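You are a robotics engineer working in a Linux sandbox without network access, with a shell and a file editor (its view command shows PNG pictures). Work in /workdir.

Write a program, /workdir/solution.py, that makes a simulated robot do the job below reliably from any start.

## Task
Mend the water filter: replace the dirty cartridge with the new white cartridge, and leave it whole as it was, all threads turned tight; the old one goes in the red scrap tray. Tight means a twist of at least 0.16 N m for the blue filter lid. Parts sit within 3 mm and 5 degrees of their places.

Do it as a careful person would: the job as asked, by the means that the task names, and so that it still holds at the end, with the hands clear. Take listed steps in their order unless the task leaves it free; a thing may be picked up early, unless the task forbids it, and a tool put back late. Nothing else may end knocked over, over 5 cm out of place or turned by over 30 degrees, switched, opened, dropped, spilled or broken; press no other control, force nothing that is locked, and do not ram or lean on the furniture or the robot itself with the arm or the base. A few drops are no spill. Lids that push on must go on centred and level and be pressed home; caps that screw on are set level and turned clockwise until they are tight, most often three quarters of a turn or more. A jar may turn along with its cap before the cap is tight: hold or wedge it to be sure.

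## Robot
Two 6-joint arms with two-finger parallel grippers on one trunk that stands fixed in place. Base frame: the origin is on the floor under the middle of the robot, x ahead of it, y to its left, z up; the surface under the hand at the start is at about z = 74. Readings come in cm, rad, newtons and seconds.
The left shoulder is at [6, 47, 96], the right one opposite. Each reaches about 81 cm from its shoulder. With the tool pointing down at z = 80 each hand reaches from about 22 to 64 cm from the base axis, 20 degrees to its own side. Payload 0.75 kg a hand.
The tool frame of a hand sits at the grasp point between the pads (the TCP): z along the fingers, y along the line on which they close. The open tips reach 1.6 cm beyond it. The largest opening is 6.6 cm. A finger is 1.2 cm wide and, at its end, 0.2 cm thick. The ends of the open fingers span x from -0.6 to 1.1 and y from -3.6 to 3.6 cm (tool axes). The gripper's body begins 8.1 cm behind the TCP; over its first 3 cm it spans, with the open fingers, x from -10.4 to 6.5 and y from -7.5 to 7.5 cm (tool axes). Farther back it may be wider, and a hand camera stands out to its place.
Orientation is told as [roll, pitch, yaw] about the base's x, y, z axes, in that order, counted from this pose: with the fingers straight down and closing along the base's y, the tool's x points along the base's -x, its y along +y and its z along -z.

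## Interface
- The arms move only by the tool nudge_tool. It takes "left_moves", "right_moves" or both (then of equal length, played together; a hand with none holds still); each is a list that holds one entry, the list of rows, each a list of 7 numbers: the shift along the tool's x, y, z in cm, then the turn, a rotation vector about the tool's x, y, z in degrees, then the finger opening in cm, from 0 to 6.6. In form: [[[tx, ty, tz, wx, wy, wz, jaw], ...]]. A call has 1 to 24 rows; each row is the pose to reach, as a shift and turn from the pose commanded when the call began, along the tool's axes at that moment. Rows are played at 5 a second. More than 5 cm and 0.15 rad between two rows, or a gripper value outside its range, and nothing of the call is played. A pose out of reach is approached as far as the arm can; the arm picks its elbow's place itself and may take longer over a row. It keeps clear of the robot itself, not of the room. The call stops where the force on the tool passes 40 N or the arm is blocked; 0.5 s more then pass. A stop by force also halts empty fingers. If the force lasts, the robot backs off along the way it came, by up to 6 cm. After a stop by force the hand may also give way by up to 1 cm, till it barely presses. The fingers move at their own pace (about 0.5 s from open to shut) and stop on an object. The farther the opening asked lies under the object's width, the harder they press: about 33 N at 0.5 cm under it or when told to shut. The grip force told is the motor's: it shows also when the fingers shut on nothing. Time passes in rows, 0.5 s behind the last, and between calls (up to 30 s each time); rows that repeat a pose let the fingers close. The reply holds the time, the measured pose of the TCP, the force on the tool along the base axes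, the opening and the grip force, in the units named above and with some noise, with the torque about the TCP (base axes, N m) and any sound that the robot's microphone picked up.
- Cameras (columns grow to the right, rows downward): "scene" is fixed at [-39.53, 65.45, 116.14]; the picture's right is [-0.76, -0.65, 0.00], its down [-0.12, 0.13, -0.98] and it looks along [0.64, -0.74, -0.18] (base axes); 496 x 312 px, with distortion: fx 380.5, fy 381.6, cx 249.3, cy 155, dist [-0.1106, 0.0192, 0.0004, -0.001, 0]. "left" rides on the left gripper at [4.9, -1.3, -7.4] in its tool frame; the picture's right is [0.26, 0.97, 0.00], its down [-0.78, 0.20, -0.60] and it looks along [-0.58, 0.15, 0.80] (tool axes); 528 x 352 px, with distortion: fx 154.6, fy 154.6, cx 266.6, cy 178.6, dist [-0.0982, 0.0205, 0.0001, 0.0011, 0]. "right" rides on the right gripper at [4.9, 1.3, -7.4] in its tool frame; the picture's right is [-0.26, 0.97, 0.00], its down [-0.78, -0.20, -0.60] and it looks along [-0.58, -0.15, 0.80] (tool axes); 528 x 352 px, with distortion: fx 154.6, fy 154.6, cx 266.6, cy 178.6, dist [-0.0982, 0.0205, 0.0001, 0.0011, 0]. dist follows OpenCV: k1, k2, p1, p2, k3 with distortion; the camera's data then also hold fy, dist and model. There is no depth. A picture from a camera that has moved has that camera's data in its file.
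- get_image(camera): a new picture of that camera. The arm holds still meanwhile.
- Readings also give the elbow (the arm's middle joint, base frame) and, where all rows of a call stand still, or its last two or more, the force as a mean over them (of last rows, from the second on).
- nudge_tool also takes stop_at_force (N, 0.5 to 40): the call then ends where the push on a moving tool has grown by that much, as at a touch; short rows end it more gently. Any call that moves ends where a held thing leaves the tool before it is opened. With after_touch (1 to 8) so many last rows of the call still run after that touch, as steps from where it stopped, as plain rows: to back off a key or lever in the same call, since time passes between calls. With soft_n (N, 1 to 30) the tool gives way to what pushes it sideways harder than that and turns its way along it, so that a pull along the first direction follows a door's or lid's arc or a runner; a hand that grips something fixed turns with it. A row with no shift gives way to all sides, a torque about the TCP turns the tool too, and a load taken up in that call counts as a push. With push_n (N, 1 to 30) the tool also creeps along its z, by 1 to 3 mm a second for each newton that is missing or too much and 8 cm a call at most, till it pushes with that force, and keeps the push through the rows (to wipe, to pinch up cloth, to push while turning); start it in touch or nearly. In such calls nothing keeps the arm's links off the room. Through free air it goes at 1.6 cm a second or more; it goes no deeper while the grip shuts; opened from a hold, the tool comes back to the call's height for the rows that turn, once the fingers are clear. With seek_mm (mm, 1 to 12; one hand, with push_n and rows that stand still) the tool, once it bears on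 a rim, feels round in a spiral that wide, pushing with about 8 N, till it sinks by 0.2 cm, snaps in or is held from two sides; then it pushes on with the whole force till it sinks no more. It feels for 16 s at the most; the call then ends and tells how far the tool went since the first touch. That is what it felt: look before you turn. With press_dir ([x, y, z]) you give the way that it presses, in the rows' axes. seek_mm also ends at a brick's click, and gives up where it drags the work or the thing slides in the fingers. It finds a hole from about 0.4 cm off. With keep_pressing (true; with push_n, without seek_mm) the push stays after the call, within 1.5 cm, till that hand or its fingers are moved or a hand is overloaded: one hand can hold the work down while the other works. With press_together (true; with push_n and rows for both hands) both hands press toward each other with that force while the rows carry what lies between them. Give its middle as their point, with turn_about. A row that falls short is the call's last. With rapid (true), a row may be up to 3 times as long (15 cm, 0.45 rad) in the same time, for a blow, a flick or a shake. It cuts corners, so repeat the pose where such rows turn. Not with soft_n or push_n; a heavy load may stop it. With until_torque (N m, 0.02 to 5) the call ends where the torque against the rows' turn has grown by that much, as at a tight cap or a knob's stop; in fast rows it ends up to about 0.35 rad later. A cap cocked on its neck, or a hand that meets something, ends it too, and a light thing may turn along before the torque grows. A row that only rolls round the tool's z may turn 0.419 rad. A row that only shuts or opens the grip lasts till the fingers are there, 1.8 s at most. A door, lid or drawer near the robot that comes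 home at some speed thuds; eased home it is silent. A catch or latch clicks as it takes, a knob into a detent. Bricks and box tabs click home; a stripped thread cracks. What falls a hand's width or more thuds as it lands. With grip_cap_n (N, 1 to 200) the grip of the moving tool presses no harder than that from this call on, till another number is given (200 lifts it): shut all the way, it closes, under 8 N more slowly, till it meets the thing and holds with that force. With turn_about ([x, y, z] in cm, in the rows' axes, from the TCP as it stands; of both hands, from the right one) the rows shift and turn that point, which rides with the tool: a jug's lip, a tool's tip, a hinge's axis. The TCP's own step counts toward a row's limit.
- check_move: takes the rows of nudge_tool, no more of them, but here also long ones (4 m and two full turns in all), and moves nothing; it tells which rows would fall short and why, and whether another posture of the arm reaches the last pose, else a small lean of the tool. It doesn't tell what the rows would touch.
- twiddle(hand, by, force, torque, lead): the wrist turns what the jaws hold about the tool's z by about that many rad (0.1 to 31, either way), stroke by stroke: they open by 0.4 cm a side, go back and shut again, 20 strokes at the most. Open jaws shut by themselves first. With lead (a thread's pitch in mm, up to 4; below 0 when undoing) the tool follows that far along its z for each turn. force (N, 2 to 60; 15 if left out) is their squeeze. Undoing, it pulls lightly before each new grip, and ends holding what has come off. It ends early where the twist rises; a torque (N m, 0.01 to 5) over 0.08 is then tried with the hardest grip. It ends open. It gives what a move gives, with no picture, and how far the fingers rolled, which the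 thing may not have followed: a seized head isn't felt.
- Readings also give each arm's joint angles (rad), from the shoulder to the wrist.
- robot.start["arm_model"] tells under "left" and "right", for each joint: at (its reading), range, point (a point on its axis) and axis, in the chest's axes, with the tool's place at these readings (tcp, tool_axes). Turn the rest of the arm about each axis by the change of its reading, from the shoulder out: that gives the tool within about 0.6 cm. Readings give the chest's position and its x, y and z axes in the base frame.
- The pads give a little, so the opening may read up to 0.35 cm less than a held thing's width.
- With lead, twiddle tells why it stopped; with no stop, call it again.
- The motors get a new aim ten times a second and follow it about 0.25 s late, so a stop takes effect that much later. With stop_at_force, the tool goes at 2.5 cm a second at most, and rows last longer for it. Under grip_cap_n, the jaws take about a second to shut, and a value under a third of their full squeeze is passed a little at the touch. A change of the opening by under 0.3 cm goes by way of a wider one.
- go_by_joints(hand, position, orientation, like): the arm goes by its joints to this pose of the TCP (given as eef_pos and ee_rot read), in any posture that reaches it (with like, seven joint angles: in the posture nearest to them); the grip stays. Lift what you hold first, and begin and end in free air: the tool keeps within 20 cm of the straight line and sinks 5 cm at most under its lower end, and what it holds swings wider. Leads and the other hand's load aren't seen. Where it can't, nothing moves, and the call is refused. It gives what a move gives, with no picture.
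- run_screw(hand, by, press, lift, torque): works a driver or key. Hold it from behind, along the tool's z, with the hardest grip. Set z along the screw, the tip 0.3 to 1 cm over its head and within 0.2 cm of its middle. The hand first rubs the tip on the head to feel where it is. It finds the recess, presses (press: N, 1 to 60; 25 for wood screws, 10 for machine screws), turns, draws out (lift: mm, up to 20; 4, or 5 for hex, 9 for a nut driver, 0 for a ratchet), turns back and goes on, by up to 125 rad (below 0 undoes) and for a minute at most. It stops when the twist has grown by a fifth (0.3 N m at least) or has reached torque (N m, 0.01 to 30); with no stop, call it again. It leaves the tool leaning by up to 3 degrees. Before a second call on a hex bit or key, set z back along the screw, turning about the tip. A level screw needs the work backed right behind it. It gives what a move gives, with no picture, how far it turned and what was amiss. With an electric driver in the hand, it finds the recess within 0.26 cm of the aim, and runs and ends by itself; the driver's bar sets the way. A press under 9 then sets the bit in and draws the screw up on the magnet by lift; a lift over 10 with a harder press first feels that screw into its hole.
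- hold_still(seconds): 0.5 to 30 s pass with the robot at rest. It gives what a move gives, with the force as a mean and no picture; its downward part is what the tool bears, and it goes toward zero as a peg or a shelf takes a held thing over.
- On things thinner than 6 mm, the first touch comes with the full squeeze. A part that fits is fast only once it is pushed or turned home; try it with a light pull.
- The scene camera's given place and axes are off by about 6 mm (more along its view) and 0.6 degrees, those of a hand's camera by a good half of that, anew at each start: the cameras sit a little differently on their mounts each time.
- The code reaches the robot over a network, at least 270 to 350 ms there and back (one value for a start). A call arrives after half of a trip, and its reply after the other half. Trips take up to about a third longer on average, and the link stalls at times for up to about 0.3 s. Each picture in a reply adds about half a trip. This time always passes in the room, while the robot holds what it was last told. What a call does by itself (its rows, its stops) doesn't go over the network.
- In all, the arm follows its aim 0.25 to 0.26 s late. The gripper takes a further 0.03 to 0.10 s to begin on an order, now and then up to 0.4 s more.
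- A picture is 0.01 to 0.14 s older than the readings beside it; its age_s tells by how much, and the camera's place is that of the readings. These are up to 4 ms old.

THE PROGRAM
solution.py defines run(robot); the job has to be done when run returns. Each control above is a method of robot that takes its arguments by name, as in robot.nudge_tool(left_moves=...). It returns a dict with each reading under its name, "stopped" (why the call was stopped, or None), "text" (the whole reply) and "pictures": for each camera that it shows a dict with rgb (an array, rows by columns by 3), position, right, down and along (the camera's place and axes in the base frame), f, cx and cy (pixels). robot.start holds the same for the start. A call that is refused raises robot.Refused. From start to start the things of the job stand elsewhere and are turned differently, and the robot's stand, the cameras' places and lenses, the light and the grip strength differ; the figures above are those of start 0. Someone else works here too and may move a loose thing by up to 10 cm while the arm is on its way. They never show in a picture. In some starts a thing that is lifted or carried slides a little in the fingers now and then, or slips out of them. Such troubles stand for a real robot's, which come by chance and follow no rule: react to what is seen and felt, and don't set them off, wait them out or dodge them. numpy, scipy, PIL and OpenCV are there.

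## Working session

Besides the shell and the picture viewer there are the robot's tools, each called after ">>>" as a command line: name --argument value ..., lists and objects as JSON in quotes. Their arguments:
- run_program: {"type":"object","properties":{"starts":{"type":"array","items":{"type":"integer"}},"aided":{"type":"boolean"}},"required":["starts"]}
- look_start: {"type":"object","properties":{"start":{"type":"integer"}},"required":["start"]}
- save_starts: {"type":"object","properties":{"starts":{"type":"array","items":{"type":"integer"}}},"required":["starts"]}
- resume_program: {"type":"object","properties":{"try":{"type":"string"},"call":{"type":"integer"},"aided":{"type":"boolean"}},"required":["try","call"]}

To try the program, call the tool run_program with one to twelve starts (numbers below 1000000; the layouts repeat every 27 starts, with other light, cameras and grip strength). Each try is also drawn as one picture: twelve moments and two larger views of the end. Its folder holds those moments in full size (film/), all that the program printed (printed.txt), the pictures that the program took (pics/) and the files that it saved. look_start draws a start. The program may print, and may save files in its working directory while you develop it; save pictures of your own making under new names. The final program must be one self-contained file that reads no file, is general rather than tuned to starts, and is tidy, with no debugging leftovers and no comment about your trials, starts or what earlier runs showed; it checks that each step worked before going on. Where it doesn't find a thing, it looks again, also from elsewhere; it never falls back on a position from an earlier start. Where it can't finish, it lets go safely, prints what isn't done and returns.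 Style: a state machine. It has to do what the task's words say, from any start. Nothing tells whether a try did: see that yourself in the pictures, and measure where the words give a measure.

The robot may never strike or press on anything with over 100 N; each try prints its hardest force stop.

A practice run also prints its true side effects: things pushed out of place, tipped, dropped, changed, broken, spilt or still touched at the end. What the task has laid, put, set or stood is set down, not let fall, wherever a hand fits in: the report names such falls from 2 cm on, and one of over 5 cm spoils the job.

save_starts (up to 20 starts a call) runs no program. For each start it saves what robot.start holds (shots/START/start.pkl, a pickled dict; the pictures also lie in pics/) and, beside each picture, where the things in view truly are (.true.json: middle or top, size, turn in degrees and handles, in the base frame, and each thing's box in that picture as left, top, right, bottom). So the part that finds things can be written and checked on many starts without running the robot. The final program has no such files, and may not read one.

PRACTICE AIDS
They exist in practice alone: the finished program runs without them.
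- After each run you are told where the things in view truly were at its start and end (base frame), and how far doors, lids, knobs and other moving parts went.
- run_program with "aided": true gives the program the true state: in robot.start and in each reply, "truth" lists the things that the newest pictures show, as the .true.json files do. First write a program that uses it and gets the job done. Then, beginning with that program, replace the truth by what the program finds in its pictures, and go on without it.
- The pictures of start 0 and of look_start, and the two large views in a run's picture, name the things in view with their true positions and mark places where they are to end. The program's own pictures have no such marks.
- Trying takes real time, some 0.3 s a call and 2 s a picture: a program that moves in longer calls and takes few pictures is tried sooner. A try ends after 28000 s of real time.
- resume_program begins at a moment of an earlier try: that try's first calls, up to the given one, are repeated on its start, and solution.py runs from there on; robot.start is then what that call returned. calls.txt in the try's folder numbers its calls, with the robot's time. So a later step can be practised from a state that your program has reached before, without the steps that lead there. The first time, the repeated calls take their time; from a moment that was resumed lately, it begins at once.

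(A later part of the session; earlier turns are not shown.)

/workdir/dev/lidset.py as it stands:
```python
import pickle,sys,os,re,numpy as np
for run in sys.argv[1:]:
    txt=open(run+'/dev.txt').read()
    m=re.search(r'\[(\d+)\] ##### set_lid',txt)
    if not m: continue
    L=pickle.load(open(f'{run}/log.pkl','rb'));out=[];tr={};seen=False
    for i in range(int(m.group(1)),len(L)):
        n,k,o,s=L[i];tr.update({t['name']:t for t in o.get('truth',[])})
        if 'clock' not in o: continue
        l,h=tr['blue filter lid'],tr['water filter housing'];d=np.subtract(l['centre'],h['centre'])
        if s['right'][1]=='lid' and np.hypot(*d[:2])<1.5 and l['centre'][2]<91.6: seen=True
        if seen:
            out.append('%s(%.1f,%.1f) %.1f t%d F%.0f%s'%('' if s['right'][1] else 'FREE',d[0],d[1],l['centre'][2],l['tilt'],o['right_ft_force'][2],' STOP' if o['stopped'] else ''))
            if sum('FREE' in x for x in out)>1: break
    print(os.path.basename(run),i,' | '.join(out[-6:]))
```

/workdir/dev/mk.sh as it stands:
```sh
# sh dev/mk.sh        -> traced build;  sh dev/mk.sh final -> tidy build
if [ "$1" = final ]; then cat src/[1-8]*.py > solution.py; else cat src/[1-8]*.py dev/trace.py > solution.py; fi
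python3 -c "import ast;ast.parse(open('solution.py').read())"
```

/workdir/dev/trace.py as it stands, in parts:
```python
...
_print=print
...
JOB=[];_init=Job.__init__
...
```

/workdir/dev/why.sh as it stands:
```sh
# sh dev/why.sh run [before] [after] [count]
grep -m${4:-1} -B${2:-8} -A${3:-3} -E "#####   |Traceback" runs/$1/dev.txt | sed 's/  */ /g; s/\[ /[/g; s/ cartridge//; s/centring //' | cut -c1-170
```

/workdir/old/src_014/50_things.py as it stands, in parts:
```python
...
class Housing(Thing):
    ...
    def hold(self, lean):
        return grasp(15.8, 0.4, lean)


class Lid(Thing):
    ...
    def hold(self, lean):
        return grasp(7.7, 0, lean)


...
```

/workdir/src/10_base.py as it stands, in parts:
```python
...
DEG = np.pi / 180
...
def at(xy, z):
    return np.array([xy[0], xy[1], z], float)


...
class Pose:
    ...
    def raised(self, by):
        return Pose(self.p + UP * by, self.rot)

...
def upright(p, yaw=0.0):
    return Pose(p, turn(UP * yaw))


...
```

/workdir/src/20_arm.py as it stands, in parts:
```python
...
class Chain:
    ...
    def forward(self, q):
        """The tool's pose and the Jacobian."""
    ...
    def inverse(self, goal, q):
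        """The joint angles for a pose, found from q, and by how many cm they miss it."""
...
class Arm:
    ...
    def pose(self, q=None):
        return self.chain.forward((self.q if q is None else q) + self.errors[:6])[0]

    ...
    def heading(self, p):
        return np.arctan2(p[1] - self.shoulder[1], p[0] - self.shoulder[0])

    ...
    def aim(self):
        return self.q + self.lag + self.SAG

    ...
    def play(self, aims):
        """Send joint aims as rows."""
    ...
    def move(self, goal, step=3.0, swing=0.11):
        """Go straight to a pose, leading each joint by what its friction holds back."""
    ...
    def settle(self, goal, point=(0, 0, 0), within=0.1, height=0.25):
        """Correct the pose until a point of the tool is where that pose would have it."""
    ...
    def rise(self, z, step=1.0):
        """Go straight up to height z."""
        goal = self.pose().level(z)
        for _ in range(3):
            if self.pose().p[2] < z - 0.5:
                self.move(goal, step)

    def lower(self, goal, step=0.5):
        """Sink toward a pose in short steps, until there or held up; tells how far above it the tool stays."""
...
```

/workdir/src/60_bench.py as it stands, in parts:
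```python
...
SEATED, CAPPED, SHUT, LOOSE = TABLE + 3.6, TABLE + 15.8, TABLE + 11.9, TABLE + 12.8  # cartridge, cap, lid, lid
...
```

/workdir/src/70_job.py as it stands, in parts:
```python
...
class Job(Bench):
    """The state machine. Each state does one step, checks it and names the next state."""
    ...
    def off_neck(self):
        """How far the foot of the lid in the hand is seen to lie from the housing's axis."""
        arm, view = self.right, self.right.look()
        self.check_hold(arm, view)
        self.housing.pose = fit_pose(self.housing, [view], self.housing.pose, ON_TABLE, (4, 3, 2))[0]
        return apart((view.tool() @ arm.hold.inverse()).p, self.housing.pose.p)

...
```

>>> run_program --starts '[47,48,34,41,51,52,53,54]' --aided true

```text
start 47: the program ran to its end; ended at 621 s after 374 calls; force stops 1, the hardest at 40 N; side effects: none; picture: runs/019_start47/film.png
truly, at the start (base frame, cm): water filter housing middle [49.5, -15.4, 80.5], turned -83.0 degrees; white cartridge middle [38.8, 10.8, 80.1], turned 68.0 degrees; blue filter lid middle [49.5, -15.4, 89.7], turned -83.0 degrees; dirty cartridge middle [49.5, -15.4, 83.7], turned -83.0 degrees; scrap tray top [44.0, -37.0, 74.4], turned -90.0 degrees; red scrap tray middle [44.0, -37.0, 75.5], turned -90.0 degrees; cap holder middle [35.0, -3.0, 75.1], turned -90.0 degrees; leaflet middle [75.0, -45.9, 87.3], turned -88.0 degrees; brown pizza box lid flap middle [45.5, 21.2, 74.1], turned to 0.0 degrees (shut 90.0, open 0.0); brown pizza box right lid wing middle [34.2, 32.7, 74.1], turned to 0.0 degrees (shut 90.0, open 0.0)
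truly, at the end (base frame, cm): water filter housing middle [49.4, -15.1, 80.5], turned -84.0 degrees; white cartridge middle [49.5, -15.1, 83.7], turned 42.0 degrees; blue filter lid middle [49.4, -15.1, 89.7], turned -78.0 degrees; dirty cartridge middle [43.8, -36.8, 80.5], turned -104.0 degrees; scrap tray top [44.0, -37.0, 74.4], turned -90.0 degrees; red scrap tray middle [44.0, -37.0, 75.5], turned -90.0 degrees; brown pizza box right lid wing middle [34.2, 32.7, 74.1], turned to 0.0 degrees (shut 90.0, open 0.0); brown pizza box right back ear middle [33.2, 45.4, 74.1], turned to 0.0 degrees (shut 90.0, open 0.0); brown pizza box lid middle [45.5, 33.0, 74.1], turned to 0.0 degrees (shut 90.0, open 0.0); brown pizza box back wall middle [45.5, 45.3, 74.1], turned to -0.0 degrees (shut 90.0, open 0.0); brown pizza box right side middle [33.2, 58.2, 74.1], turned to 0.0 degrees (shut 90.0, open 0.0); brown pizza box lid flap middle [45.5, 21.2, 74.1], turned to 0.0 degrees (shut 90.0, open 0.0); brown pizza box middle [45.5, 58.2, 74.1], turned 180.0 degrees; brown pizza box left lid wing middle [56.8, 32.7, 74.1], turned to 0.0 degrees (shut 90.0, open 0.0); brown pizza box left back ear middle [57.8, 45.4, 74.1], turned to 0.0 degrees (shut 90.0, open 0.0); brown pizza box left side middle [57.8, 58.2, 74.1], turned to 0.0 degrees (shut 90.0, open 0.0)
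truly, parts that move: brown pizza box lid flap turns from 90 (shut) to 0 (open) degrees: 0 at the start, 0 to 0 on the way, 0 at the end; brown pizza box right lid wing turns from 90 (shut) to 0 (open) degrees: 0 at the start, 0 to 0 on the way, 0 at the end; brown pizza box lid turns from 90 (shut) to 0 (open) degrees: 0 at the start, 0 to 0 on the way, 0 at the end; brown pizza box left lid wing turns from 90 (shut) to 0 (open) degrees: 0 at the start, 0 to 0 on the way, 0 at the end; brown pizza box back wall turns from 90 (shut) to 0 (open) degrees: -0 at the start, -0 to -0 on the way, -0 at the end; brown pizza box right back ear turns from 90 (shut) to 0 (open) degrees: 0 at the start, 0 to 0 on the way, 0 at the end; brown pizza box left back ear turns from 90 (shut) to 0 (open) degrees: 0 at the start, 0 to 0 on the way, 0 at the end; brown pizza box right side turns from 90 (shut) to 0 (open) degrees: 0 at the start, 0 to 0 on the way, 0 at the end
  the right arm was stopped: stopped in row 1 (right hand): the force on the tool passed its limit at 40 N (the readings are from after the stop); the commanded pose is now the measured one

start 48: the program ran to its end; ended at 723 s after 422 calls; force stops 0; side effects: none; picture: runs/019_start48/film.png
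truly, at the start (base frame, cm): water filter housing middle [52.2, -11.5, 80.5], turned -118.0 degrees; white cartridge middle [45.5, 3.5, 80.1], turned 14.0 degrees; blue filter lid middle [52.2, -11.5, 89.7], turned -118.0 degrees; dirty cartridge middle [52.2, -11.5, 83.7], turned -118.0 degrees; scrap tray top [44.0, -32.0, 74.4], turned -90.0 degrees; cap holder middle [35.0, 2.0, 75.1], turned -90.0 degrees; brown pizza box lid flap middle [45.5, 26.2, 74.1], turned to 0.0 degrees (shut 90.0, open 0.0); red scrap tray middle [44.0, -32.0, 75.5], turned -90.0 degrees; brown pizza box right lid wing middle [34.2, 37.7, 74.1], turned to 0.0 degrees (shut 90.0, open 0.0)
truly, at the end (base frame, cm): water filter housing middle [52.0, -10.9, 80.5], turned -120.0 degrees; white cartridge middle [52.0, -11.0, 83.7], turned -3.0 degrees; blue filter lid middle [52.0, -10.9, 89.7], turned -128.0 degrees; dirty cartridge middle [44.3, -32.2, 80.5], turned -134.0 degrees; scrap tray top [44.0, -32.0, 74.4], turned -90.0 degrees; brown pizza box right lid wing middle [34.2, 37.7, 74.1], turned to 0.0 degrees (shut 90.0, open 0.0); red scrap tray middle [44.0, -32.0, 75.5], turned -90.0 degrees; brown pizza box lid middle [45.5, 38.0, 74.1], turned to 0.0 degrees (shut 90.0, open 0.0); brown pizza box lid flap middle [45.5, 26.2, 74.1], turned to 0.0 degrees (shut 90.0, open 0.0); brown pizza box left lid wing middle [56.8, 37.7, 74.1], turned to 0.0 degrees (shut 90.0, open 0.0)
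truly, parts that move: brown pizza box lid flap turns from 90 (shut) to 0 (open) degrees: 0 at the start, 0 to 0 on the way, 0 at the end; brown pizza box right lid wing turns from 90 (shut) to 0 (open) degrees: 0 at the start, 0 to 0 on the way, 0 at the end; brown pizza box lid turns from 90 (shut) to 0 (open) degrees: 0 at the start, 0 to 0 on the way, 0 at the end; brown pizza box left lid wing turns from 90 (shut) to 0 (open) degrees: 0 at the start, 0 to 0 on the way, 0 at the end; brown pizza box back wall turns from 90 (shut) to 0 (open) degrees: -0 at the start, -0 to -0 on the way, -0 at the end; brown pizza box left back ear turns from 90 (shut) to 0 (open) degrees: 0 at the start, 0 to 0 on the way, 0 at the end; brown pizza box right back ear turns from 90 (shut) to 0 (open) degrees: 0 at the start, 0 to 0 on the way, 0 at the end; brown pizza box right side turns from 90 (shut) to 0 (open) degrees: 0 at the start, 0 to 0 on the way, 0 at the end

start 34: the program ran to its end; ended at 707 s after 437 calls; force stops 0; side effects: none; picture: runs/019_start34/film.png
truly, at the start (base frame, cm): water filter housing middle [48.3, -12.0, 80.5], turned -98.0 degrees; white cartridge middle [58.2, 6.7, 80.1], turned -96.0 degrees; blue filter lid middle [48.3, -12.0, 89.7], turned -98.0 degrees; dirty cartridge middle [48.3, -12.0, 83.7], turned -98.0 degrees; scrap tray top [54.0, -32.0, 74.4], turned -90.0 degrees; cap holder middle [45.0, 2.0, 75.1], turned -90.0 degrees; brown pizza box lid flap middle [55.5, 26.2, 74.1], turned to 0.0 degrees (shut 90.0, open 0.0); brown pizza box right lid wing middle [44.2, 37.7, 74.1], turned to 0.0 degrees (shut 90.0, open 0.0)
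truly, at the end (base frame, cm): water filter housing middle [47.3, -12.5, 80.5], turned -98.0 degrees; white cartridge middle [47.2, -12.5, 83.7], turned -128.0 degrees; blue filter lid middle [47.3, -12.5, 89.7], turned -100.0 degrees; dirty cartridge middle [54.1, -32.0, 80.5], turned -117.0 degrees; scrap tray top [54.0, -32.0, 74.4], turned -90.0 degrees; red scrap tray middle [54.0, -32.0, 75.5], turned -90.0 degrees; brown pizza box lid middle [55.5, 38.0, 74.1], turned to 0.0 degrees (shut 90.0, open 0.0); brown pizza box lid flap middle [55.5, 26.2, 74.1], turned to 0.0 degrees (shut 90.0, open 0.0); brown pizza box back wall middle [55.5, 50.3, 74.1], turned to -0.0 degrees (shut 90.0, open 0.0)
truly, parts that move: brown pizza box lid flap turns from 90 (shut) to 0 (open) degrees: 0 at the start, 0 to 0 on the way, 0 at the end; brown pizza box right lid wing turns from 90 (shut) to 0 (open) degrees: 0 at the start, 0 to 0 on the way, 0 at the end; brown pizza box lid turns from 90 (shut) to 0 (open) degrees: 0 at the start, 0 to 0 on the way, 0 at the end; brown pizza box left lid wing turns from 90 (shut) to 0 (open) degrees: 0 at the start, 0 to 0 on the way, 0 at the end; brown pizza box right back ear turns from 90 (shut) to 0 (open) degrees: 0 at the start, 0 to 0 on the way, 0 at the end; brown pizza box back wall turns from 90 (shut) to 0 (open) degrees: -0 at the start, -0 to -0 on the way, -0 at the end; brown pizza box right side turns from 90 (shut) to 0 (open) degrees: 0 at the start, 0 to 0 on the way, 0 at the end

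start 41: the program ran to its end; ended at 745 s after 443 calls; force stops 0; side effects: none; picture: runs/019_start41/film.png
truly, at the start (base frame, cm): water filter housing middle [52.6, -13.4, 80.5], turned -121.0 degrees; white cartridge middle [57.2, 8.4, 80.1], turned -115.0 degrees; blue filter lid middle [52.6, -13.4, 89.7], turned -121.0 degrees; dirty cartridge middle [52.6, -13.4, 83.7], turned -121.0 degrees; scrap tray top [49.0, -32.0, 74.4], turned -90.0 degrees; cap holder middle [40.0, 2.0, 75.1], turned -90.0 degrees; brown pizza box lid flap middle [50.5, 26.2, 74.1], turned to 0.0 degrees (shut 90.0, open 0.0)
truly, at the end (base frame, cm): water filter housing middle [52.3, -13.2, 80.5], turned -123.0 degrees; white cartridge middle [52.3, -13.2, 83.7], turned -156.0 degrees; blue filter lid middle [52.3, -13.2, 89.7], turned -129.0 degrees; dirty cartridge middle [48.7, -32.4, 80.5], turned -139.0 degrees; scrap tray top [48.9, -32.4, 74.4], turned -90.0 degrees; brown pizza box right lid wing middle [39.2, 37.7, 74.1], turned to 0.0 degrees (shut 90.0, open 0.0); brown pizza box right back ear middle [38.2, 50.4, 74.1], turned to 0.0 degrees (shut 90.0, open 0.0); red scrap tray middle [48.9, -32.4, 75.5], turned -90.0 degrees; brown pizza box lid middle [50.5, 38.0, 74.1], turned to 0.0 degrees (shut 90.0, open 0.0); brown pizza box lid flap middle [50.5, 26.2, 74.1], turned to 0.0 degrees (shut 90.0, open 0.0); brown pizza box back wall middle [50.5, 50.3, 74.1], turned to -0.0 degrees (shut 90.0, open 0.0); brown pizza box right side middle [38.2, 63.2, 74.1], turned to 0.0 degrees (shut 90.0, open 0.0); brown pizza box left lid wing middle [61.8, 37.7, 74.1], turned to 0.0 degrees (shut 90.0, open 0.0); brown pizza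 box middle [50.5, 63.2, 74.1], turned 180.0 degrees; brown pizza box left back ear middle [62.8, 50.4, 74.1], turned to 0.0 degrees (shut 90.0, open 0.0)
truly, parts that move: brown pizza box lid flap turns from 90 (shut) to 0 (open) degrees: 0 at the start, 0 to 0 on the way, 0 at the end; brown pizza box right lid wing turns from 90 (shut) to 0 (open) degrees: 0 at the start, 0 to 0 on the way, 0 at the end; brown pizza box lid turns from 90 (shut) to 0 (open) degrees: 0 at the start, 0 to 0 on the way, 0 at the end; brown pizza box left lid wing turns from 90 (shut) to 0 (open) degrees: 0 at the start, 0 to 0 on the way, 0 at the end; brown pizza box back wall turns from 90 (shut) to 0 (open) degrees: -0 at the start, -0 to -0 on the way, -0 at the end; brown pizza box right back ear turns from 90 (shut) to 0 (open) degrees: 0 at the start, 0 to 0 on the way, 0 at the end; brown pizza box left back ear turns from 90 (shut) to 0 (open) degrees: 0 at the start, 0 to 0 on the way, 0 at the end; brown pizza box right side turns from 90 (shut) to 0 (open) degrees: 0 at the start, 0 to 0 on the way, 0 at the end

start 51: the program ran to its end; ended at 720 s after 428 calls; force stops 0; side effects: none; picture: runs/019_start51/film.png
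truly, at the start (base frame, cm): water filter housing middle [40.5, -12.8, 80.5], turned -74.0 degrees; white cartridge middle [40.2, 10.5, 80.1], turned -41.0 degrees; blue filter lid middle [40.5, -12.8, 89.7], turned -74.0 degrees; dirty cartridge middle [40.5, -12.8, 83.7], turned -74.0 degrees; scrap tray top [39.0, -32.0, 74.4], turned -90.0 degrees; cap holder middle [30.0, 2.0, 75.1], turned -90.0 degrees; red scrap tray middle [39.0, -32.0, 75.5], turned -90.0 degrees; brown pizza box lid flap middle [40.5, 26.2, 74.1], turned to 0.0 degrees (shut 90.0, open 0.0)
truly, at the end (base frame, cm): water filter housing middle [39.8, -13.5, 80.5], turned -73.0 degrees; white cartridge middle [39.7, -13.6, 83.7], turned -58.0 degrees; blue filter lid middle [39.8, -13.5, 89.7], turned -72.0 degrees; dirty cartridge middle [39.1, -32.2, 80.5], turned -75.0 degrees; scrap tray top [39.0, -32.0, 74.4], turned -90.0 degrees; red scrap tray middle [39.0, -32.0, 75.5], turned -90.0 degrees; brown pizza box right lid wing middle [29.2, 37.7, 74.1], turned to 0.0 degrees (shut 90.0, open 0.0); brown pizza box lid middle [40.5, 38.0, 74.1], turned to 0.0 degrees (shut 90.0, open 0.0); brown pizza box lid flap middle [40.5, 26.2, 74.1], turned to 0.0 degrees (shut 90.0, open 0.0); brown pizza box right back ear middle [28.2, 50.4, 74.1], turned to 0.0 degrees (shut 90.0, open 0.0); brown pizza box back wall middle [40.5, 50.3, 74.1], turned to -0.0 degrees (shut 90.0, open 0.0); leaflet middle [62.2, -40.2, 87.3], turned -86.0 degrees; brown pizza box left lid wing middle [51.8, 37.7, 74.1], turned to 0.0 degrees (shut 90.0, open 0.0); brown pizza box left back ear middle [52.8, 50.4, 74.1], turned to 0.0 degrees (shut 90.0, open 0.0); brown pizza box right side middle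 [28.2, 63.2, 74.1], turned to 0.0 degrees (shut 90.0, open 0.0); brown pizza box middle [40.5, 63.2, 74.1], turned 180.0 degrees
truly, parts that move: brown pizza box lid flap turns from 90 (shut) to 0 (open) degrees: 0 at the start, 0 to 0 on the way, 0 at the end; brown pizza box lid turns from 90 (shut) to 0 (open) degrees: 0 at the start, 0 to 0 on the way, 0 at the end; brown pizza box right lid wing turns from 90 (shut) to 0 (open) degrees: 0 at the start, 0 to 0 on the way, 0 at the end; brown pizza box left lid wing turns from 90 (shut) to 0 (open) degrees: 0 at the start, 0 to 0 on the way, 0 at the end; brown pizza box back wall turns from 90 (shut) to 0 (open) degrees: -0 at the start, -0 to -0 on the way, -0 at the end; brown pizza box left back ear turns from 90 (shut) to 0 (open) degrees: 0 at the start, 0 to 0 on the way, 0 at the end; brown pizza box right back ear turns from 90 (shut) to 0 (open) degrees: 0 at the start, 0 to 0 on the way, 0 at the end; brown pizza box right side turns from 90 (shut) to 0 (open) degrees: 0 at the start, 0 to 0 on the way, 0 at the end
  the new cartridge does not sit in its place
  the fingers missed the centring cap

start 52: the program ran to its end; ended at 746 s after 450 calls; force stops 0; side effects: none; picture: runs/019_start52/film.png
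truly, at the start (base frame, cm): water filter housing middle [49.1, -13.1, 80.5], turned -121.0 degrees; white cartridge middle [55.9, 2.7, 80.1], turned 80.0 degrees; blue filter lid middle [49.1, -13.1, 89.7], turned -121.0 degrees; dirty cartridge middle [49.1, -13.1, 83.7], turned -121.0 degrees; scrap tray top [44.0, -32.0, 74.4], turned -90.0 degrees; cap holder middle [35.0, 2.0, 75.1], turned -90.0 degrees; red scrap tray middle [44.0, -32.0, 75.5], turned -90.0 degrees; brown pizza box lid flap middle [45.5, 26.2, 74.1], turned to 0.0 degrees (shut 90.0, open 0.0)
truly, at the end (base frame, cm): water filter housing middle [49.6, -11.3, 80.5], turned -131.0 degrees; white cartridge middle [49.5, -11.3, 83.7], turned 68.0 degrees; blue filter lid middle [49.6, -11.3, 89.7], turned -136.0 degrees; dirty cartridge middle [44.0, -31.8, 80.5], turned -142.0 degrees; scrap tray top [44.0, -32.0, 74.4], turned -90.0 degrees; brown pizza box right lid wing middle [34.2, 37.7, 74.1], turned to 0.0 degrees (shut 90.0, open 0.0); red scrap tray middle [44.0, -32.0, 75.5], turned -90.0 degrees; brown pizza box lid middle [45.5, 38.0, 74.1], turned to 0.0 degrees (shut 90.0, open 0.0); brown pizza box back wall middle [45.5, 50.3, 74.1], turned to -0.0 degrees (shut 90.0, open 0.0); brown pizza box lid flap middle [45.5, 26.2, 74.1], turned to 0.0 degrees (shut 90.0, open 0.0); brown pizza box left lid wing middle [56.8, 37.7, 74.1], turned to 0.0 degrees (shut 90.0, open 0.0); leaflet middle [73.5, -39.0, 87.3], turned -91.0 degrees
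truly, parts that move: brown pizza box lid flap turns from 90 (shut) to 0 (open) degrees: 0 at the start, 0 to 0 on the way, 0 at the end; brown pizza box right lid wing turns from 90 (shut) to 0 (open) degrees: 0 at the start, 0 to 0 on the way, 0 at the end; brown pizza box lid turns from 90 (shut) to 0 (open) degrees: 0 at the start, 0 to 0 on the way, 0 at the end; brown pizza box left lid wing turns from 90 (shut) to 0 (open) degrees: 0 at the start, 0 to 0 on the way, 0 at the end; brown pizza box back wall turns from 90 (shut) to 0 (open) degrees: -0 at the start, -0 to -0 on the way, -0 at the end; brown pizza box left back ear turns from 90 (shut) to 0 (open) degrees: 0 at the start, 0 to 0 on the way, 0 at the end; brown pizza box right back ear turns from 90 (shut) to 0 (open) degrees: 0 at the start, 0 to 0 on the way, 0 at the end; brown pizza box right side turns from 90 (shut) to 0 (open) degrees: 0 at the start, 0 to 0 on the way, 0 at the end

start 53: the program ran to its end; ended at 621 s after 357 calls; force stops 0; side effects: none; picture: runs/019_start53/film.png
truly, at the start (base frame, cm): water filter housing middle [45.3, -16.9, 80.5], turned -91.0 degrees; white cartridge middle [43.2, 9.2, 80.1], turned 96.0 degrees; blue filter lid middle [45.3, -16.9, 89.7], turned -91.0 degrees; dirty cartridge middle [45.3, -16.9, 83.7], turned -91.0 degrees; scrap tray top [39.0, -37.0, 74.4], turned -90.0 degrees; cap holder middle [30.0, -3.0, 75.1], turned -90.0 degrees; red scrap tray middle [39.0, -37.0, 75.5], turned -90.0 degrees; brown pizza box lid flap middle [40.5, 21.2, 74.1], turned to 0.0 degrees (shut 90.0, open 0.0); leaflet middle [67.0, -43.9, 87.3], turned -92.0 degrees
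truly, at the end (base frame, cm): water filter housing middle [45.4, -16.8, 80.5], turned -91.0 degrees; white cartridge middle [45.4, -16.7, 83.7], turned 78.0 degrees; blue filter lid middle [45.4, -16.8, 89.7], turned -90.0 degrees; dirty cartridge middle [39.1, -37.0, 80.5], turned -93.0 degrees; scrap tray top [39.0, -37.0, 74.4], turned -90.0 degrees; red scrap tray middle [39.0, -37.0, 75.5], turned -90.0 degrees; brown pizza box right lid wing middle [29.2, 32.7, 74.1], turned to 0.0 degrees (shut 90.0, open 0.0); brown pizza box lid middle [40.5, 33.0, 74.1], turned to 0.0 degrees (shut 90.0, open 0.0); brown pizza box back wall middle [40.5, 45.3, 74.1], turned to -0.0 degrees (shut 90.0, open 0.0); brown pizza box lid flap middle [40.5, 21.2, 74.1], turned to 0.0 degrees (shut 90.0, open 0.0); brown pizza box left lid wing middle [51.8, 32.7, 74.1], turned to 0.0 degrees (shut 90.0, open 0.0); brown pizza box middle [40.5, 58.2, 74.1], turned 180.0 degrees; leaflet middle [67.0, -43.9, 87.3], turned -92.0 degrees; brown pizza box left side middle [52.8, 58.2, 74.1], turned to 0.0 degrees (shut 90.0, open 0.0)
truly, parts that move: brown pizza box lid flap turns from 90 (shut) to 0 (open) degrees: 0 at the start, 0 to 0 on the way, 0 at the end; brown pizza box lid turns from 90 (shut) to 0 (open) degrees: 0 at the start, 0 to 0 on the way, 0 at the end; brown pizza box right lid wing turns from 90 (shut) to 0 (open) degrees: 0 at the start, 0 to 0 on the way, 0 at the end; brown pizza box left lid wing turns from 90 (shut) to 0 (open) degrees: 0 at the start, 0 to 0 on the way, 0 at the end; brown pizza box back wall turns from 90 (shut) to 0 (open) degrees: -0 at the start, -0 to -0 on the way, -0 at the end; brown pizza box right back ear turns from 90 (shut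) to 0 (open) degrees: 0 at the start, 0 to 0 on the way, 0 at the end; brown pizza box left back ear turns from 90 (shut) to 0 (open) degrees: 0 at the start, 0 to 0 on the way, 0 at the end; brown pizza box right side turns from 90 (shut) to 0 (open) degrees: 0 at the start, 0 to 0 on the way, 0 at the end

start 54: the program ran to its end; ended at 601 s after 347 calls; force stops 0; side effects: none; picture: runs/019_start54/film.png
truly, at the start (base frame, cm): water filter housing middle [47.5, -15.0, 80.5], turned -78.0 degrees; white cartridge middle [50.7, 1.0, 80.1], turned -59.0 degrees; blue filter lid middle [47.5, -15.0, 89.7], turned -78.0 degrees; dirty cartridge middle [47.5, -15.0, 83.7], turned -78.0 degrees; scrap tray top [39.0, -37.0, 74.4], turned -90.0 degrees; cap holder middle [30.0, -3.0, 75.1], turned -90.0 degrees; brown pizza box lid flap middle [40.5, 21.2, 74.1], turned to 0.0 degrees (shut 90.0, open 0.0); red scrap tray middle [39.0, -37.0, 75.5], turned -90.0 degrees; brown pizza box right lid wing middle [29.2, 32.7, 74.1], turned to 0.0 degrees (shut 90.0, open 0.0); brown pizza box lid middle [40.5, 33.0, 74.1], turned to 0.0 degrees (shut 90.0, open 0.0); brown pizza box left lid wing middle [51.8, 32.7, 74.1], turned to 0.0 degrees (shut 90.0, open 0.0)
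truly, at the end (base frame, cm): water filter housing middle [47.5, -15.0, 80.5], turned -78.0 degrees; white cartridge middle [47.6, -14.9, 83.7], turned -88.0 degrees; blue filter lid middle [47.5, -15.0, 89.7], turned -83.0 degrees; dirty cartridge middle [39.1, -37.1, 80.5], turned -78.0 degrees; scrap tray top [39.0, -37.0, 74.4], turned -90.0 degrees; red scrap tray middle [39.0, -37.0, 75.5], turned -90.0 degrees; brown pizza box right lid wing middle [29.2, 32.7, 74.1], turned to 0.0 degrees (shut 90.0, open 0.0); brown pizza box lid middle [40.5, 33.0, 74.1], turned to 0.0 degrees (shut 90.0, open 0.0); brown pizza box back wall middle [40.5, 45.3, 74.1], turned to -0.0 degrees (shut 90.0, open 0.0); brown pizza box lid flap middle [40.5, 21.2, 74.1], turned to 0.0 degrees (shut 90.0, open 0.0); brown pizza box left lid wing middle [51.8, 32.7, 74.1], turned to 0.0 degrees (shut 90.0, open 0.0); brown pizza box right side middle [28.2, 58.2, 74.1], turned to 0.0 degrees (shut 90.0, open 0.0); brown pizza box left back ear middle [52.8, 45.4, 74.1], turned to 0.0 degrees (shut 90.0, open 0.0); brown pizza box middle [40.5, 58.2, 74.1], turned 180.0 degrees; brown pizza box left side middle [52.8, 58.2, 74.1], turned to 0.0 degrees (shut 90.0, open 0.0); leaflet middle [73.2, -44.0, 87.3], turned -86.0 degrees
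truly, parts that move: brown pizza box lid flap turns from 90 (shut) to 0 (open) degrees: 0 at the start, 0 to 0 on the way, 0 at the end; brown pizza box right lid wing turns from 90 (shut) to 0 (open) degrees: 0 at the start, 0 to 0 on the way, 0 at the end; brown pizza box lid turns from 90 (shut) to 0 (open) degrees: 0 at the start, 0 to 0 on the way, 0 at the end; brown pizza box left lid wing turns from 90 (shut) to 0 (open) degrees: 0 at the start, 0 to 0 on the way, 0 at the end; brown pizza box back wall turns from 90 (shut) to 0 (open) degrees: -0 at the start, -0 to -0 on the way, -0 at the end; brown pizza box right back ear turns from 90 (shut) to 0 (open) degrees: 0 at the start, 0 to 0 on the way, 0 at the end; brown pizza box left back ear turns from 90 (shut) to 0 (open) degrees: 0 at the start, 0 to 0 on the way, 0 at the end; brown pizza box right side turns from 90 (shut) to 0 (open) degrees: 0 at the start, 0 to 0 on the way, 0 at the end
```

```bash
cd /workdir && cp -r src old/src_019; python3 dev/lidset.py runs/019*; grep -h off_neck runs/019*/dev.txt | sed 's/  */ /g; s/\[ /[/g; s/housing.*| err/err/; s/ y-[0-9.]*//g' | cut -c1-150; sh dev/why.sh 019_start47 3 0; sh dev/why.sh 019_start51 9 0 2;  python3 dev/slides.py runs/019* | sed 's/  */ /g; s/\[ /[/g' | cut -c1-150
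```

```text
019_start34 364 (0.2,0.0) 91.1 t0 F2 | (0.0,0.0) 90.6 t0 F0 | (0.0,0.0) 90.6 t0 F6 | (0.0,0.0) 90.6 t0 F17 | FREE(0.0,0.0) 90.6 t0 F1 | FREE(0.0,0.0) 90.6 t0 F-5
019_start41 342 (0.3,-0.2) 91.1 t1 F-1 | (0.1,-0.1) 90.8 t2 F-0 | (0.1,-0.1) 90.7 t2 F2 | (0.2,-0.1) 90.7 t2 F8 | FREE(0.0,0.0) 90.6 t0 F-1 | FREE(0.0,0.0) 90.6 t0 F-4
019_start47 281 (0.2,-0.1) 91.0 t3 F1 | (0.3,-0.1) 90.9 t1 F8 | (0.7,-0.1) 90.7 t4 F11 | (0.5,-0.1) 90.7 t3 F12 | FREE(0.4,-0.1) 90.7 t3 F-0 | FREE(0.4,-0.1) 90.7 t3 F-4
019_start48 322 (0.0,-0.1) 90.9 t2 F1 | (0.0,-0.2) 90.8 t2 F2 | (0.0,0.0) 90.6 t0 F4 | (0.0,0.0) 90.6 t0 F8 | FREE(0.0,0.0) 90.6 t0 F-2 | FREE(0.0,0.0) 90.6 t0 F-5
019_start51 353 (0.0,0.0) 90.6 t0 F7 | (0.0,0.0) 90.6 t0 F6 | (0.0,0.0) 90.6 t0 F6 | (0.0,0.0) 90.6 t0 F10 | FREE(0.0,0.0) 90.6 t0 F-0 | FREE(0.0,0.0) 90.6 t0 F-6
019_start52 334 (0.1,0.0) 91.2 t1 F2 | (0.1,0.0) 90.6 t0 F2 | (0.0,0.0) 90.6 t0 F10 | FREE(0.0,0.0) 90.6 t0 F-1 | FREE(0.0,0.0) 90.6 t0 F-5
019_start53 277 (0.0,-0.2) 91.1 t0 F-4 | (0.2,0.0) 91.0 t1 F2 | (0.0,0.0) 90.6 t0 F7 | (0.0,0.0) 90.6 t0 F11 | FREE(0.0,0.0) 90.6 t0 F-1 | FREE(0.0,0.0) 90.6 t0 F-4
019_start54 279 (0.2,0.0) 91.0 t1 F-1 | (0.2,0.0) 91.0 t1 F-4 | (0.2,-0.2) 90.8 t0 F6 | (0.3,-0.1) 90.7 t2 F10 | FREE(0.0,0.0) 90.6 t0 F-1 | FREE(0.0,0.0) 90.6 t0 F-5
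[355] off_neck 0.14 [-0.01 -0.07 13.82]err [-0.24 -0.06 -0. ] t0lid[47.3, -12.7, 91.6] t1hou[47.3, -12.6, 80.5] t0
[362] off_neck 0.02 [-0.01 0.02 12.81]err [-0.17 -0.04 -0. ] t0lid[47.3, -12.6, 90.6] t0hou[47.3, -12.6, 80.5] t0
[331] off_neck 0.05 [0.06 -0. 14.2 ]err [0.02 0.32 -0. ] t0lid[48.9, -16.2, 92.0] t1hou[48.7, -16.1, 80.5] t0
[340] off_neck 0.00 [0.01 0.02 12.84]err [0.05 0.32 -0. ] t0lid[48.9, -16.2, 90.7] t2hou[48.7, -16.1, 80.5] t0
[267] off_neck 0.29 [-0.18 0.17 13.7 ]err [-0.03 -0.03 -0. ] t0lid[49.5, -15.2, 91.6] t1hou[49.5, -15.3, 80.5] t0
[279] off_neck 0.14 [0.21 -0.01 12.92]err [-0.03 -0.01 -0. ] t0lid[49.9, -15.4, 90.7] t3hou[49.5, -15.3, 80.5] t0
[302] off_neck 0.28 [-0.02 -0.26 13.95]err [0.42 0.07 -0. ] t0lid[48.0, -15.1, 91.7] t0hou[48.0, -14.8, 80.5] t0
[309] off_neck 0.25 [0.19 0.18 13.11]err [0.41 0.08 -0. ] t0lid[48.3, -14.7, 90.8] t0hou[48.0, -14.8, 80.5] t0
[320] off_neck 0.07 [-0.03 0.01 12.91]err [0.32 0.11 -0. ] t0lid[48.0, -14.8, 90.6] t0hou[48.0, -14.8, 80.5] t0
[344] off_neck 0.04 [-0.03 -0.03 13.74]err [-0.43 -0.27 -0. ] t0lid[39.7, -13.5, 91.5] t1hou[39.7, -13.6, 80.5] t0
[351] off_neck 0.03 [-0.01 -0.04 12.79]err [-0.42 -0.28 -0. ] t0lid[39.7, -13.6, 90.6] t0hou[39.7, -13.6, 80.5] t0
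[328] off_neck 0.13 [0.08 0.14 13.93]err [0.15 0.53 -0. ] t0lid[48.0, -13.6, 91.8] t1hou[47.9, -13.8, 80.5] t0
[332] off_neck 0.08 [-0.01 0.03 12.77]err [0.19 0.53 -0. ] t0lid[47.9, -13.8, 90.6] t0hou[47.9, -13.8, 80.5] t0
[267] off_neck 0.16 [-0.1 -0.1 13.73]err [0.39 -0.3 -0. ] t0lid[45.3, -17.0, 91.5] t0hou[45.4, -16.8, 80.5] t0
[275] off_neck 0.09 [-0.09 0.02 12.83]err [0.44 -0.25 -0. ] t0lid[45.4, -16.8, 90.6] t0hou[45.4, -16.8, 80.5] t0
[271] off_neck 0.30 [-0.25 -0.12 13.83]err [-0.34 -0.22 -0. ] t0lid[47.4, -15.2, 91.7] t1hou[47.5, -15.0, 80.5] t0
[277] off_neck 0.05 [0.1 0.02 12.91]err [-0.34 -0.26 -0. ] t0lid[47.9, -15.1, 90.7] t2hou[47.5, -15.0, 80.5] t0
[291] find lid [49.82 -15.36 86.8 ] y94 t0.0 | err [-0.08 0.04 -0.1 ] y-82.0 t3 [0.62, 0.63, 0.6]
[293] measure lid [49.71 -15.18 86.43] y97 t0.5 | err [-0.15 0.2 -0.47] y-82.0 t3 [0.86, 0.87]
[296] TEXT ['stopped in row 1 (right hand): the force on the tool passed its limit at 40 N (the readings are from after the stop); the commanded pose is now the measured 
[296] ##### the right arm was stopped: stopped in row 1 (right hand): the force on the tool passed its limit at 40 N (the readings are from after the stop); the commanded
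[204] find housing [40.09 -13.17 74. ] y105 t0.0 | err [-0.41 -0.37 -0. ] y-74.0 t0 [0.98]
[207] check_hold new [40.39 -13.22 90.44] y-14 t0.6 | err [-0.45 -0.31 0.04] y-56.0 t0 hold [-0.23 -0.34 11.12] l27.5 [0.86]
[211] lower n3 gap -0.28 r [39.74 -13.35 96.94] y45 l27.9 Fz3 Tz0.03 j3.70 new[40.5, -12.8, 91.9] y-56.0 t1
[216] lower n5 gap -0.15 r [39.79 -13.56 89.87] y45 l27.5 Fz4 Tz0.01 j3.70 new[40.5, -13.1, 84.9] y-56.0 t1
[220] lower n3 gap 0.56 r [39.88 -13.26 88.68] y45 l28.3 Fz15 Tz-0.01 j3.67 new[40.6, -12.8, 83.7] y-57.0 t0
[224] release n4 r [39.91 -13.19 92.61] y45 l28.1 Fz-4 Tz0.00 j6.58
[225] measure new [39.32 -13.9 77.51] y-14 t0.0 | err [-0.48 -0.3 -0.09] y-56.0 t0 [0.2, 0.68]
[228] find new [39.23 -13.95 77.6 ] y1 t0.0 | err [-0.57 -0.35 -0. ] y-56.0 t0 [0.7, 0.7, 0.7]
[228] measure new [39.3 -13.93 77.56] y1 t0.3 | err [-0.53 -0.34 -0.04] y-56.0 t0 [0.72, 0.62]
[228] ##### the new does not sit in its place
--
[248] check_hold new [39.19 -13.47 89.53] y-0 t0.3 | err [-0.48 -0.09 0.03] y-56.0 t0 hold [-0.3 -0.26 11.33] l26.4 [0.87]
[254] lower n3 gap -0.12 r [38.95 -14.27 97.3 ] y45 l26.2 Fz4 Tz-0.05 j3.69 new[39.6, -13.8, 92.1] y-57.0 t0
[260] lower n6 gap -0.16 r [39.08 -14.28 90.07] y44 l26.3 Fz3 Tz-0.01 j3.69 new[39.8, -13.9, 84.8] y-57.0 t0
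[264] lower n3 gap 0.56 r [39.08 -14.06 88.89] y45 l27.3 Fz11 Tz0.01 j3.69 new[39.8, -13.6, 83.7] y-57.0 t0
[268] release n4 r [38.94 -14.26 92.96] y45 l26.2 Fz-5 Tz-0.05 j6.58
[269] measure new [39.28 -14.03 77.66] y-1 t0.6 | err [-0.58 -0.41 0.06] y-57.0 t0 [0.71, 0.64]
[269] ##### refit_cap
[273] find cap [29.46 1.91 76.3 ] y0 t0.0 | err [-0.44 -0.09 -0. ] y1.0 t0 [0.89]
[276] lower n2 gap -0.52 r [29.5 1.77 78.63] y64 l6.9 Fz2 Tz-0.02 j6.58 
[282] ##### the fingers missed the cap
019_start34 grip 32
 [182] old cartridge slid at first [0.07 -0.08 -1.02] tilt 0 move [-0.19 0.02 1.14] []
019_start41 grip 27
 [131] lid slid [-0.2 -0.18 -2.36] tilt 0->16 t+9s move [-11.62 6.64 0.45] Fz-0.4 j5.83
019_start47 grip 22
019_start48 grip 33
019_start51 grip 33
019_start52 grip 33
 [182] old cartridge slid at first [-0.02 -0.16 -1.28] tilt 1 move [0.03 0.06 2.38] []
019_start53 grip 33
019_start54 grip 21
```

```bash
cd /workdir && cat > /tmp/x1.py <<'E'
def rel():
    l,h=TRUTH['blue filter lid'],TRUTH['water filter housing'];d=np.subtract(l['centre'],h['centre'])
    return '(%.1f,%.1f) %.1f t%d F%.0f'%(d[0],d[1],l['centre'][2],l['tilt'],JOB[0].right.push)
def stir(A,r):
    ang=np.linspace(0,4*np.pi,17)[1:];size=r*np.minimum(1,np.minimum(ang/(2*np.pi),(4*np.pi-ang)/.7))
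    base=A.aim()
    A.play([base+np.r_[0,0,0,np.sin(a),np.cos(a),0]*s for a,s in zip(ang,size)])
def exp(J):
    A=J.right;rng=np.random.default_rng(1);yaw=(A.pose()@A.hold.inverse()).yaw
    _print(A.chain.axes.round(2).tolist(),A.chain.forward(A.q)[1][:3,3:].T.round(1).tolist())
    for k in range(16):
        try:
            tool=upright(at(J.housing.pose.p,LOOSE),yaw)@A.hold
            A.rise(tool.p[2]+1.4);J.off_neck()
            a=rng.uniform(0,6.3);d=np.array([np.cos(a),np.sin(a),0])*(0 if k<4 else .22)
            tool=upright(at(J.housing.pose.p+d,LOOSE),yaw)@A.hold
            A.settle(tool.raised(.7),A.hold.inverse().p,within=.07,height=.3);s=[d[:2],rel()]
            A.lower(tool.raised(-.1),step=.4);s+=['|',rel()]
            stir(A,1.0*DEG);s+=['| stir',rel(),TRUTH['water filter housing']['centre'][:2]]
        except Trouble as e: s+=[str(e)[:60]]
        _print(*s)
Job.exp=exp
E
python3 dev/res.py 019_start47 267 exp /tmp/x1.py
```

```text
(no output)
```

>>> resume_program --try "019_start47" --call 267 --aided true

```text
start 47: the program ran to its end; ended at 670 s after 170 calls; force stops 0; side effects: wf lid is still touched; picture: runs/020_start47/film.png
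truly, at the start (base frame, cm): water filter housing middle [49.5, -15.4, 80.5], turned -83.0 degrees; white cartridge middle [38.8, 10.8, 80.1], turned 68.0 degrees; blue filter lid middle [49.5, -15.4, 89.7], turned -83.0 degrees; dirty cartridge middle [49.5, -15.4, 83.7], turned -83.0 degrees; scrap tray top [44.0, -37.0, 74.4], turned -90.0 degrees; red scrap tray middle [44.0, -37.0, 75.5], turned -90.0 degrees; cap holder middle [35.0, -3.0, 75.1], turned -90.0 degrees; leaflet middle [75.0, -45.9, 87.3], turned -88.0 degrees; brown pizza box lid flap middle [45.5, 21.2, 74.1], turned to 0.0 degrees (shut 90.0, open 0.0); brown pizza box right lid wing middle [34.2, 32.7, 74.1], turned to 0.0 degrees (shut 90.0, open 0.0)
truly, at the end (base frame, cm): water filter housing middle [46.2, -18.6, 80.5], turned -92.0 degrees; white cartridge middle [46.2, -18.6, 83.7], turned 34.0 degrees; blue filter lid middle [46.2, -18.6, 90.6], turned -82.0 degrees; dirty cartridge middle [43.8, -36.8, 80.5], turned -104.0 degrees; scrap tray top [44.0, -37.0, 74.4], turned -90.0 degrees; red scrap tray middle [44.0, -37.0, 75.5], turned -90.0 degrees; cap holder middle [34.8, -3.3, 75.1], turned -90.0 degrees; brown pizza box right lid wing middle [34.2, 32.7, 74.1], turned to 0.0 degrees (shut 90.0, open 0.0); brown pizza box right back ear middle [33.2, 45.4, 74.1], turned to 0.0 degrees (shut 90.0, open 0.0); brown pizza box lid middle [45.5, 33.0, 74.1], turned to 0.0 degrees (shut 90.0, open 0.0); brown pizza box back wall middle [45.5, 45.3, 74.1], turned to -0.0 degrees (shut 90.0, open 0.0); brown pizza box right side middle [33.2, 58.2, 74.1], turned to 0.0 degrees (shut 90.0, open 0.0); brown pizza box lid flap middle [45.5, 21.2, 74.1], turned to 0.0 degrees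 (shut 90.0, open 0.0); brown pizza box middle [45.5, 58.2, 74.1], turned 180.0 degrees; brown pizza box left lid wing middle [56.8, 32.7, 74.1], turned to 0.0 degrees (shut 90.0, open 0.0); leaflet middle [75.0, -45.9, 87.3], turned -88.0 degrees
truly, parts that move: brown pizza box lid flap turns from 90 (shut) to 0 (open) degrees: 0 at the start, 0 to 0 on the way, 0 at the end; brown pizza box right lid wing turns from 90 (shut) to 0 (open) degrees: 0 at the start, 0 to 0 on the way, 0 at the end; brown pizza box lid turns from 90 (shut) to 0 (open) degrees: 0 at the start, 0 to 0 on the way, 0 at the end; brown pizza box left lid wing turns from 90 (shut) to 0 (open) degrees: 0 at the start, 0 to 0 on the way, 0 at the end; brown pizza box back wall turns from 90 (shut) to 0 (open) degrees: -0 at the start, -0 to -0 on the way, -0 at the end; brown pizza box right back ear turns from 90 (shut) to 0 (open) degrees: 0 at the start, 0 to 0 on the way, 0 at the end; brown pizza box right side turns from 90 (shut) to 0 (open) degrees: 0 at the start, 0 to 0 on the way, 0 at the end; brown pizza box right front ear turns from 90 (shut) to 0 (open) degrees: -0 at the start, -0 to -0 on the way, -0 at the end
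[[0.0, 0.0, 1.0], [-0.22, 0.98, 0.0], [-0.22, 0.98, 0.0], [0.97, 0.22, 0.07], [-0.22, 0.98, -0.0], [-0.01, -0.0, -1.0]] [[-12.2, 12.2, -4.1], [-13.3, -14.5, -3.6], [-0.0, -0.0, -0.0]]
[-0. -0.] (0.1,-0.1) 91.4 t3 F-1 | (0.0,0.0) 90.6 t0 F13 | stir (0.0,0.0) 90.6 t0 F11 [49.6, -15.4]
[ 0. -0.] (0.1,-0.1) 91.4 t2 F-1 | (0.0,0.0) 90.6 t0 F6 | stir (0.0,0.0) 90.6 t0 F9 [49.1, -15.8]
[0. 0.] (0.1,0.0) 91.4 t2 F-3 | (0.0,0.0) 90.6 t0 F8 | stir (0.0,0.0) 90.6 t0 F8 [48.8, -16.1]
[ 0. -0.] (0.1,-0.1) 91.4 t3 F-2 | (0.4,0.0) 90.8 t1 F8 | stir (0.0,0.0) 90.6 t0 F5 [48.6, -16.3]
[-0.08  0.2 ] (-0.1,0.1) 91.5 t3 F-1 | (0.0,0.0) 90.6 t0 F6 | stir (0.0,0.0) 90.6 t0 F7 [48.2, -16.8]
[-0.2  0.1] (-0.1,0.1) 91.6 t3 F-2 | (-0.1,0.0) 90.7 t2 F4 | stir (0.1,0.0) 90.7 t0 F3 [48.0, -16.9]
[ 0.11 -0.19] (0.1,-0.2) 91.4 t3 F-2 | (0.3,-0.2) 90.8 t1 F10 | stir (0.5,-0.2) 90.7 t2 F6 [47.7, -17.0]
[-0.19  0.12] (-0.1,0.0) 91.4 t5 F-3 | (0.0,0.0) 90.6 t0 F10 | stir (0.0,0.0) 90.6 t0 F7 [47.8, -17.0]
[-0.21 -0.07] (-0.6,-0.1) 91.5 t2 F0 | (-0.5,0.0) 90.7 t3 F10 | stir (0.0,0.0) 90.6 t0 F3 [47.4, -17.2]
[0.22 0.04] (-0.1,0.0) 91.6 t4 F2 | (0.0,0.0) 90.6 t0 F9 | stir (0.0,0.0) 90.6 t0 F9 [47.1, -17.5]
[ 0.01 -0.22] (0.0,-0.2) 91.7 t1 F0 | (0.0,0.0) 90.6 t0 F4 | stir (0.0,0.0) 90.6 t0 F3 [46.8, -17.7]
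[-0.21 -0.05] (-0.2,-0.1) 91.7 t7 F2 | (-0.2,-0.2) 91.1 t6 F10 | stir (-0.1,-0.1) 90.9 t2 F5 [46.6, -17.9]
[-0.11  0.19] (0.0,0.0) 91.6 t4 F3 | (0.0,0.0) 90.6 t0 F7 | stir (0.0,0.0) 90.6 t0 F7 [46.9, -18.0]
[ 0.06 -0.21] (0.0,-0.3) 91.4 t0 F-1 | (0.2,-0.3) 90.8 t0 F9 | stir (0.2,-0.2) 90.8 t0 F11 [46.6, -18.2]
[-0.07  0.21] (0.0,0.2) 91.7 t5 F1 | (-0.1,0.2) 90.8 t1 F9 | stir (0.0,0.0) 90.6 t0 F12 [46.6, -18.2]
[-0.21  0.06] (-0.2,0.1) 91.5 t6 F-1 | (0.0,0.1) 91.1 t6 F7 | stir (0.0,0.0) 90.6 t0 F5 [46.2, -18.6]
```

```bash
cd /workdir && cat > /tmp/x1.py <<'E'
def rel():
    l,h=TRUTH['blue filter lid'],TRUTH['water filter housing'];d=np.subtract(l['centre'],h['centre'])
    return '(%.1f,%.1f) %.1f t%d F%.0f'%(d[0],d[1],l['centre'][2],l['tilt'],JOB[0].right.push)
def exp(J):
    A=J.right;rng=np.random.default_rng(1)
    for k in range(14):
        s=[]
        try:
            yaw=A.heading(J.housing.pose.p)-A.hold.yaw-.3
            tool=upright(at(J.housing.pose.p,LOOSE),yaw)@A.hold
            A.rise(tool.p[2]+1.8);A.move(tool.raised(1.8),swing=.06);J.off_neck()
            a=rng.uniform(0,6.3);d=np.array([np.cos(a),np.sin(a),0])*.27
            tool=upright(at(J.housing.pose.p+d,LOOSE),yaw)@A.hold
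            A.settle(tool.raised(.7),A.hold.inverse().p,within=.07,height=.3);s=[d[:2],rel()]
            A.lower(tool.raised(-.1),step=.4);s+=['|',rel(),TRUTH['water filter housing']['centre'][:2]]
            for t in .2,.4,.6:
                A.move(upright(at(J.housing.pose.p,LOOSE-.05),yaw+t)@A.hold,swing=.05);s+=['|',rel()]
            s+=[TRUTH['water filter housing']['centre'][:2]]
        except Trouble as e: s+=[str(e)[:90]]
        _print(*s)
Job.exp=exp
E
python3 dev/res.py 019_start47 267 exp /tmp/x1.py
```

```text
(no output)
```

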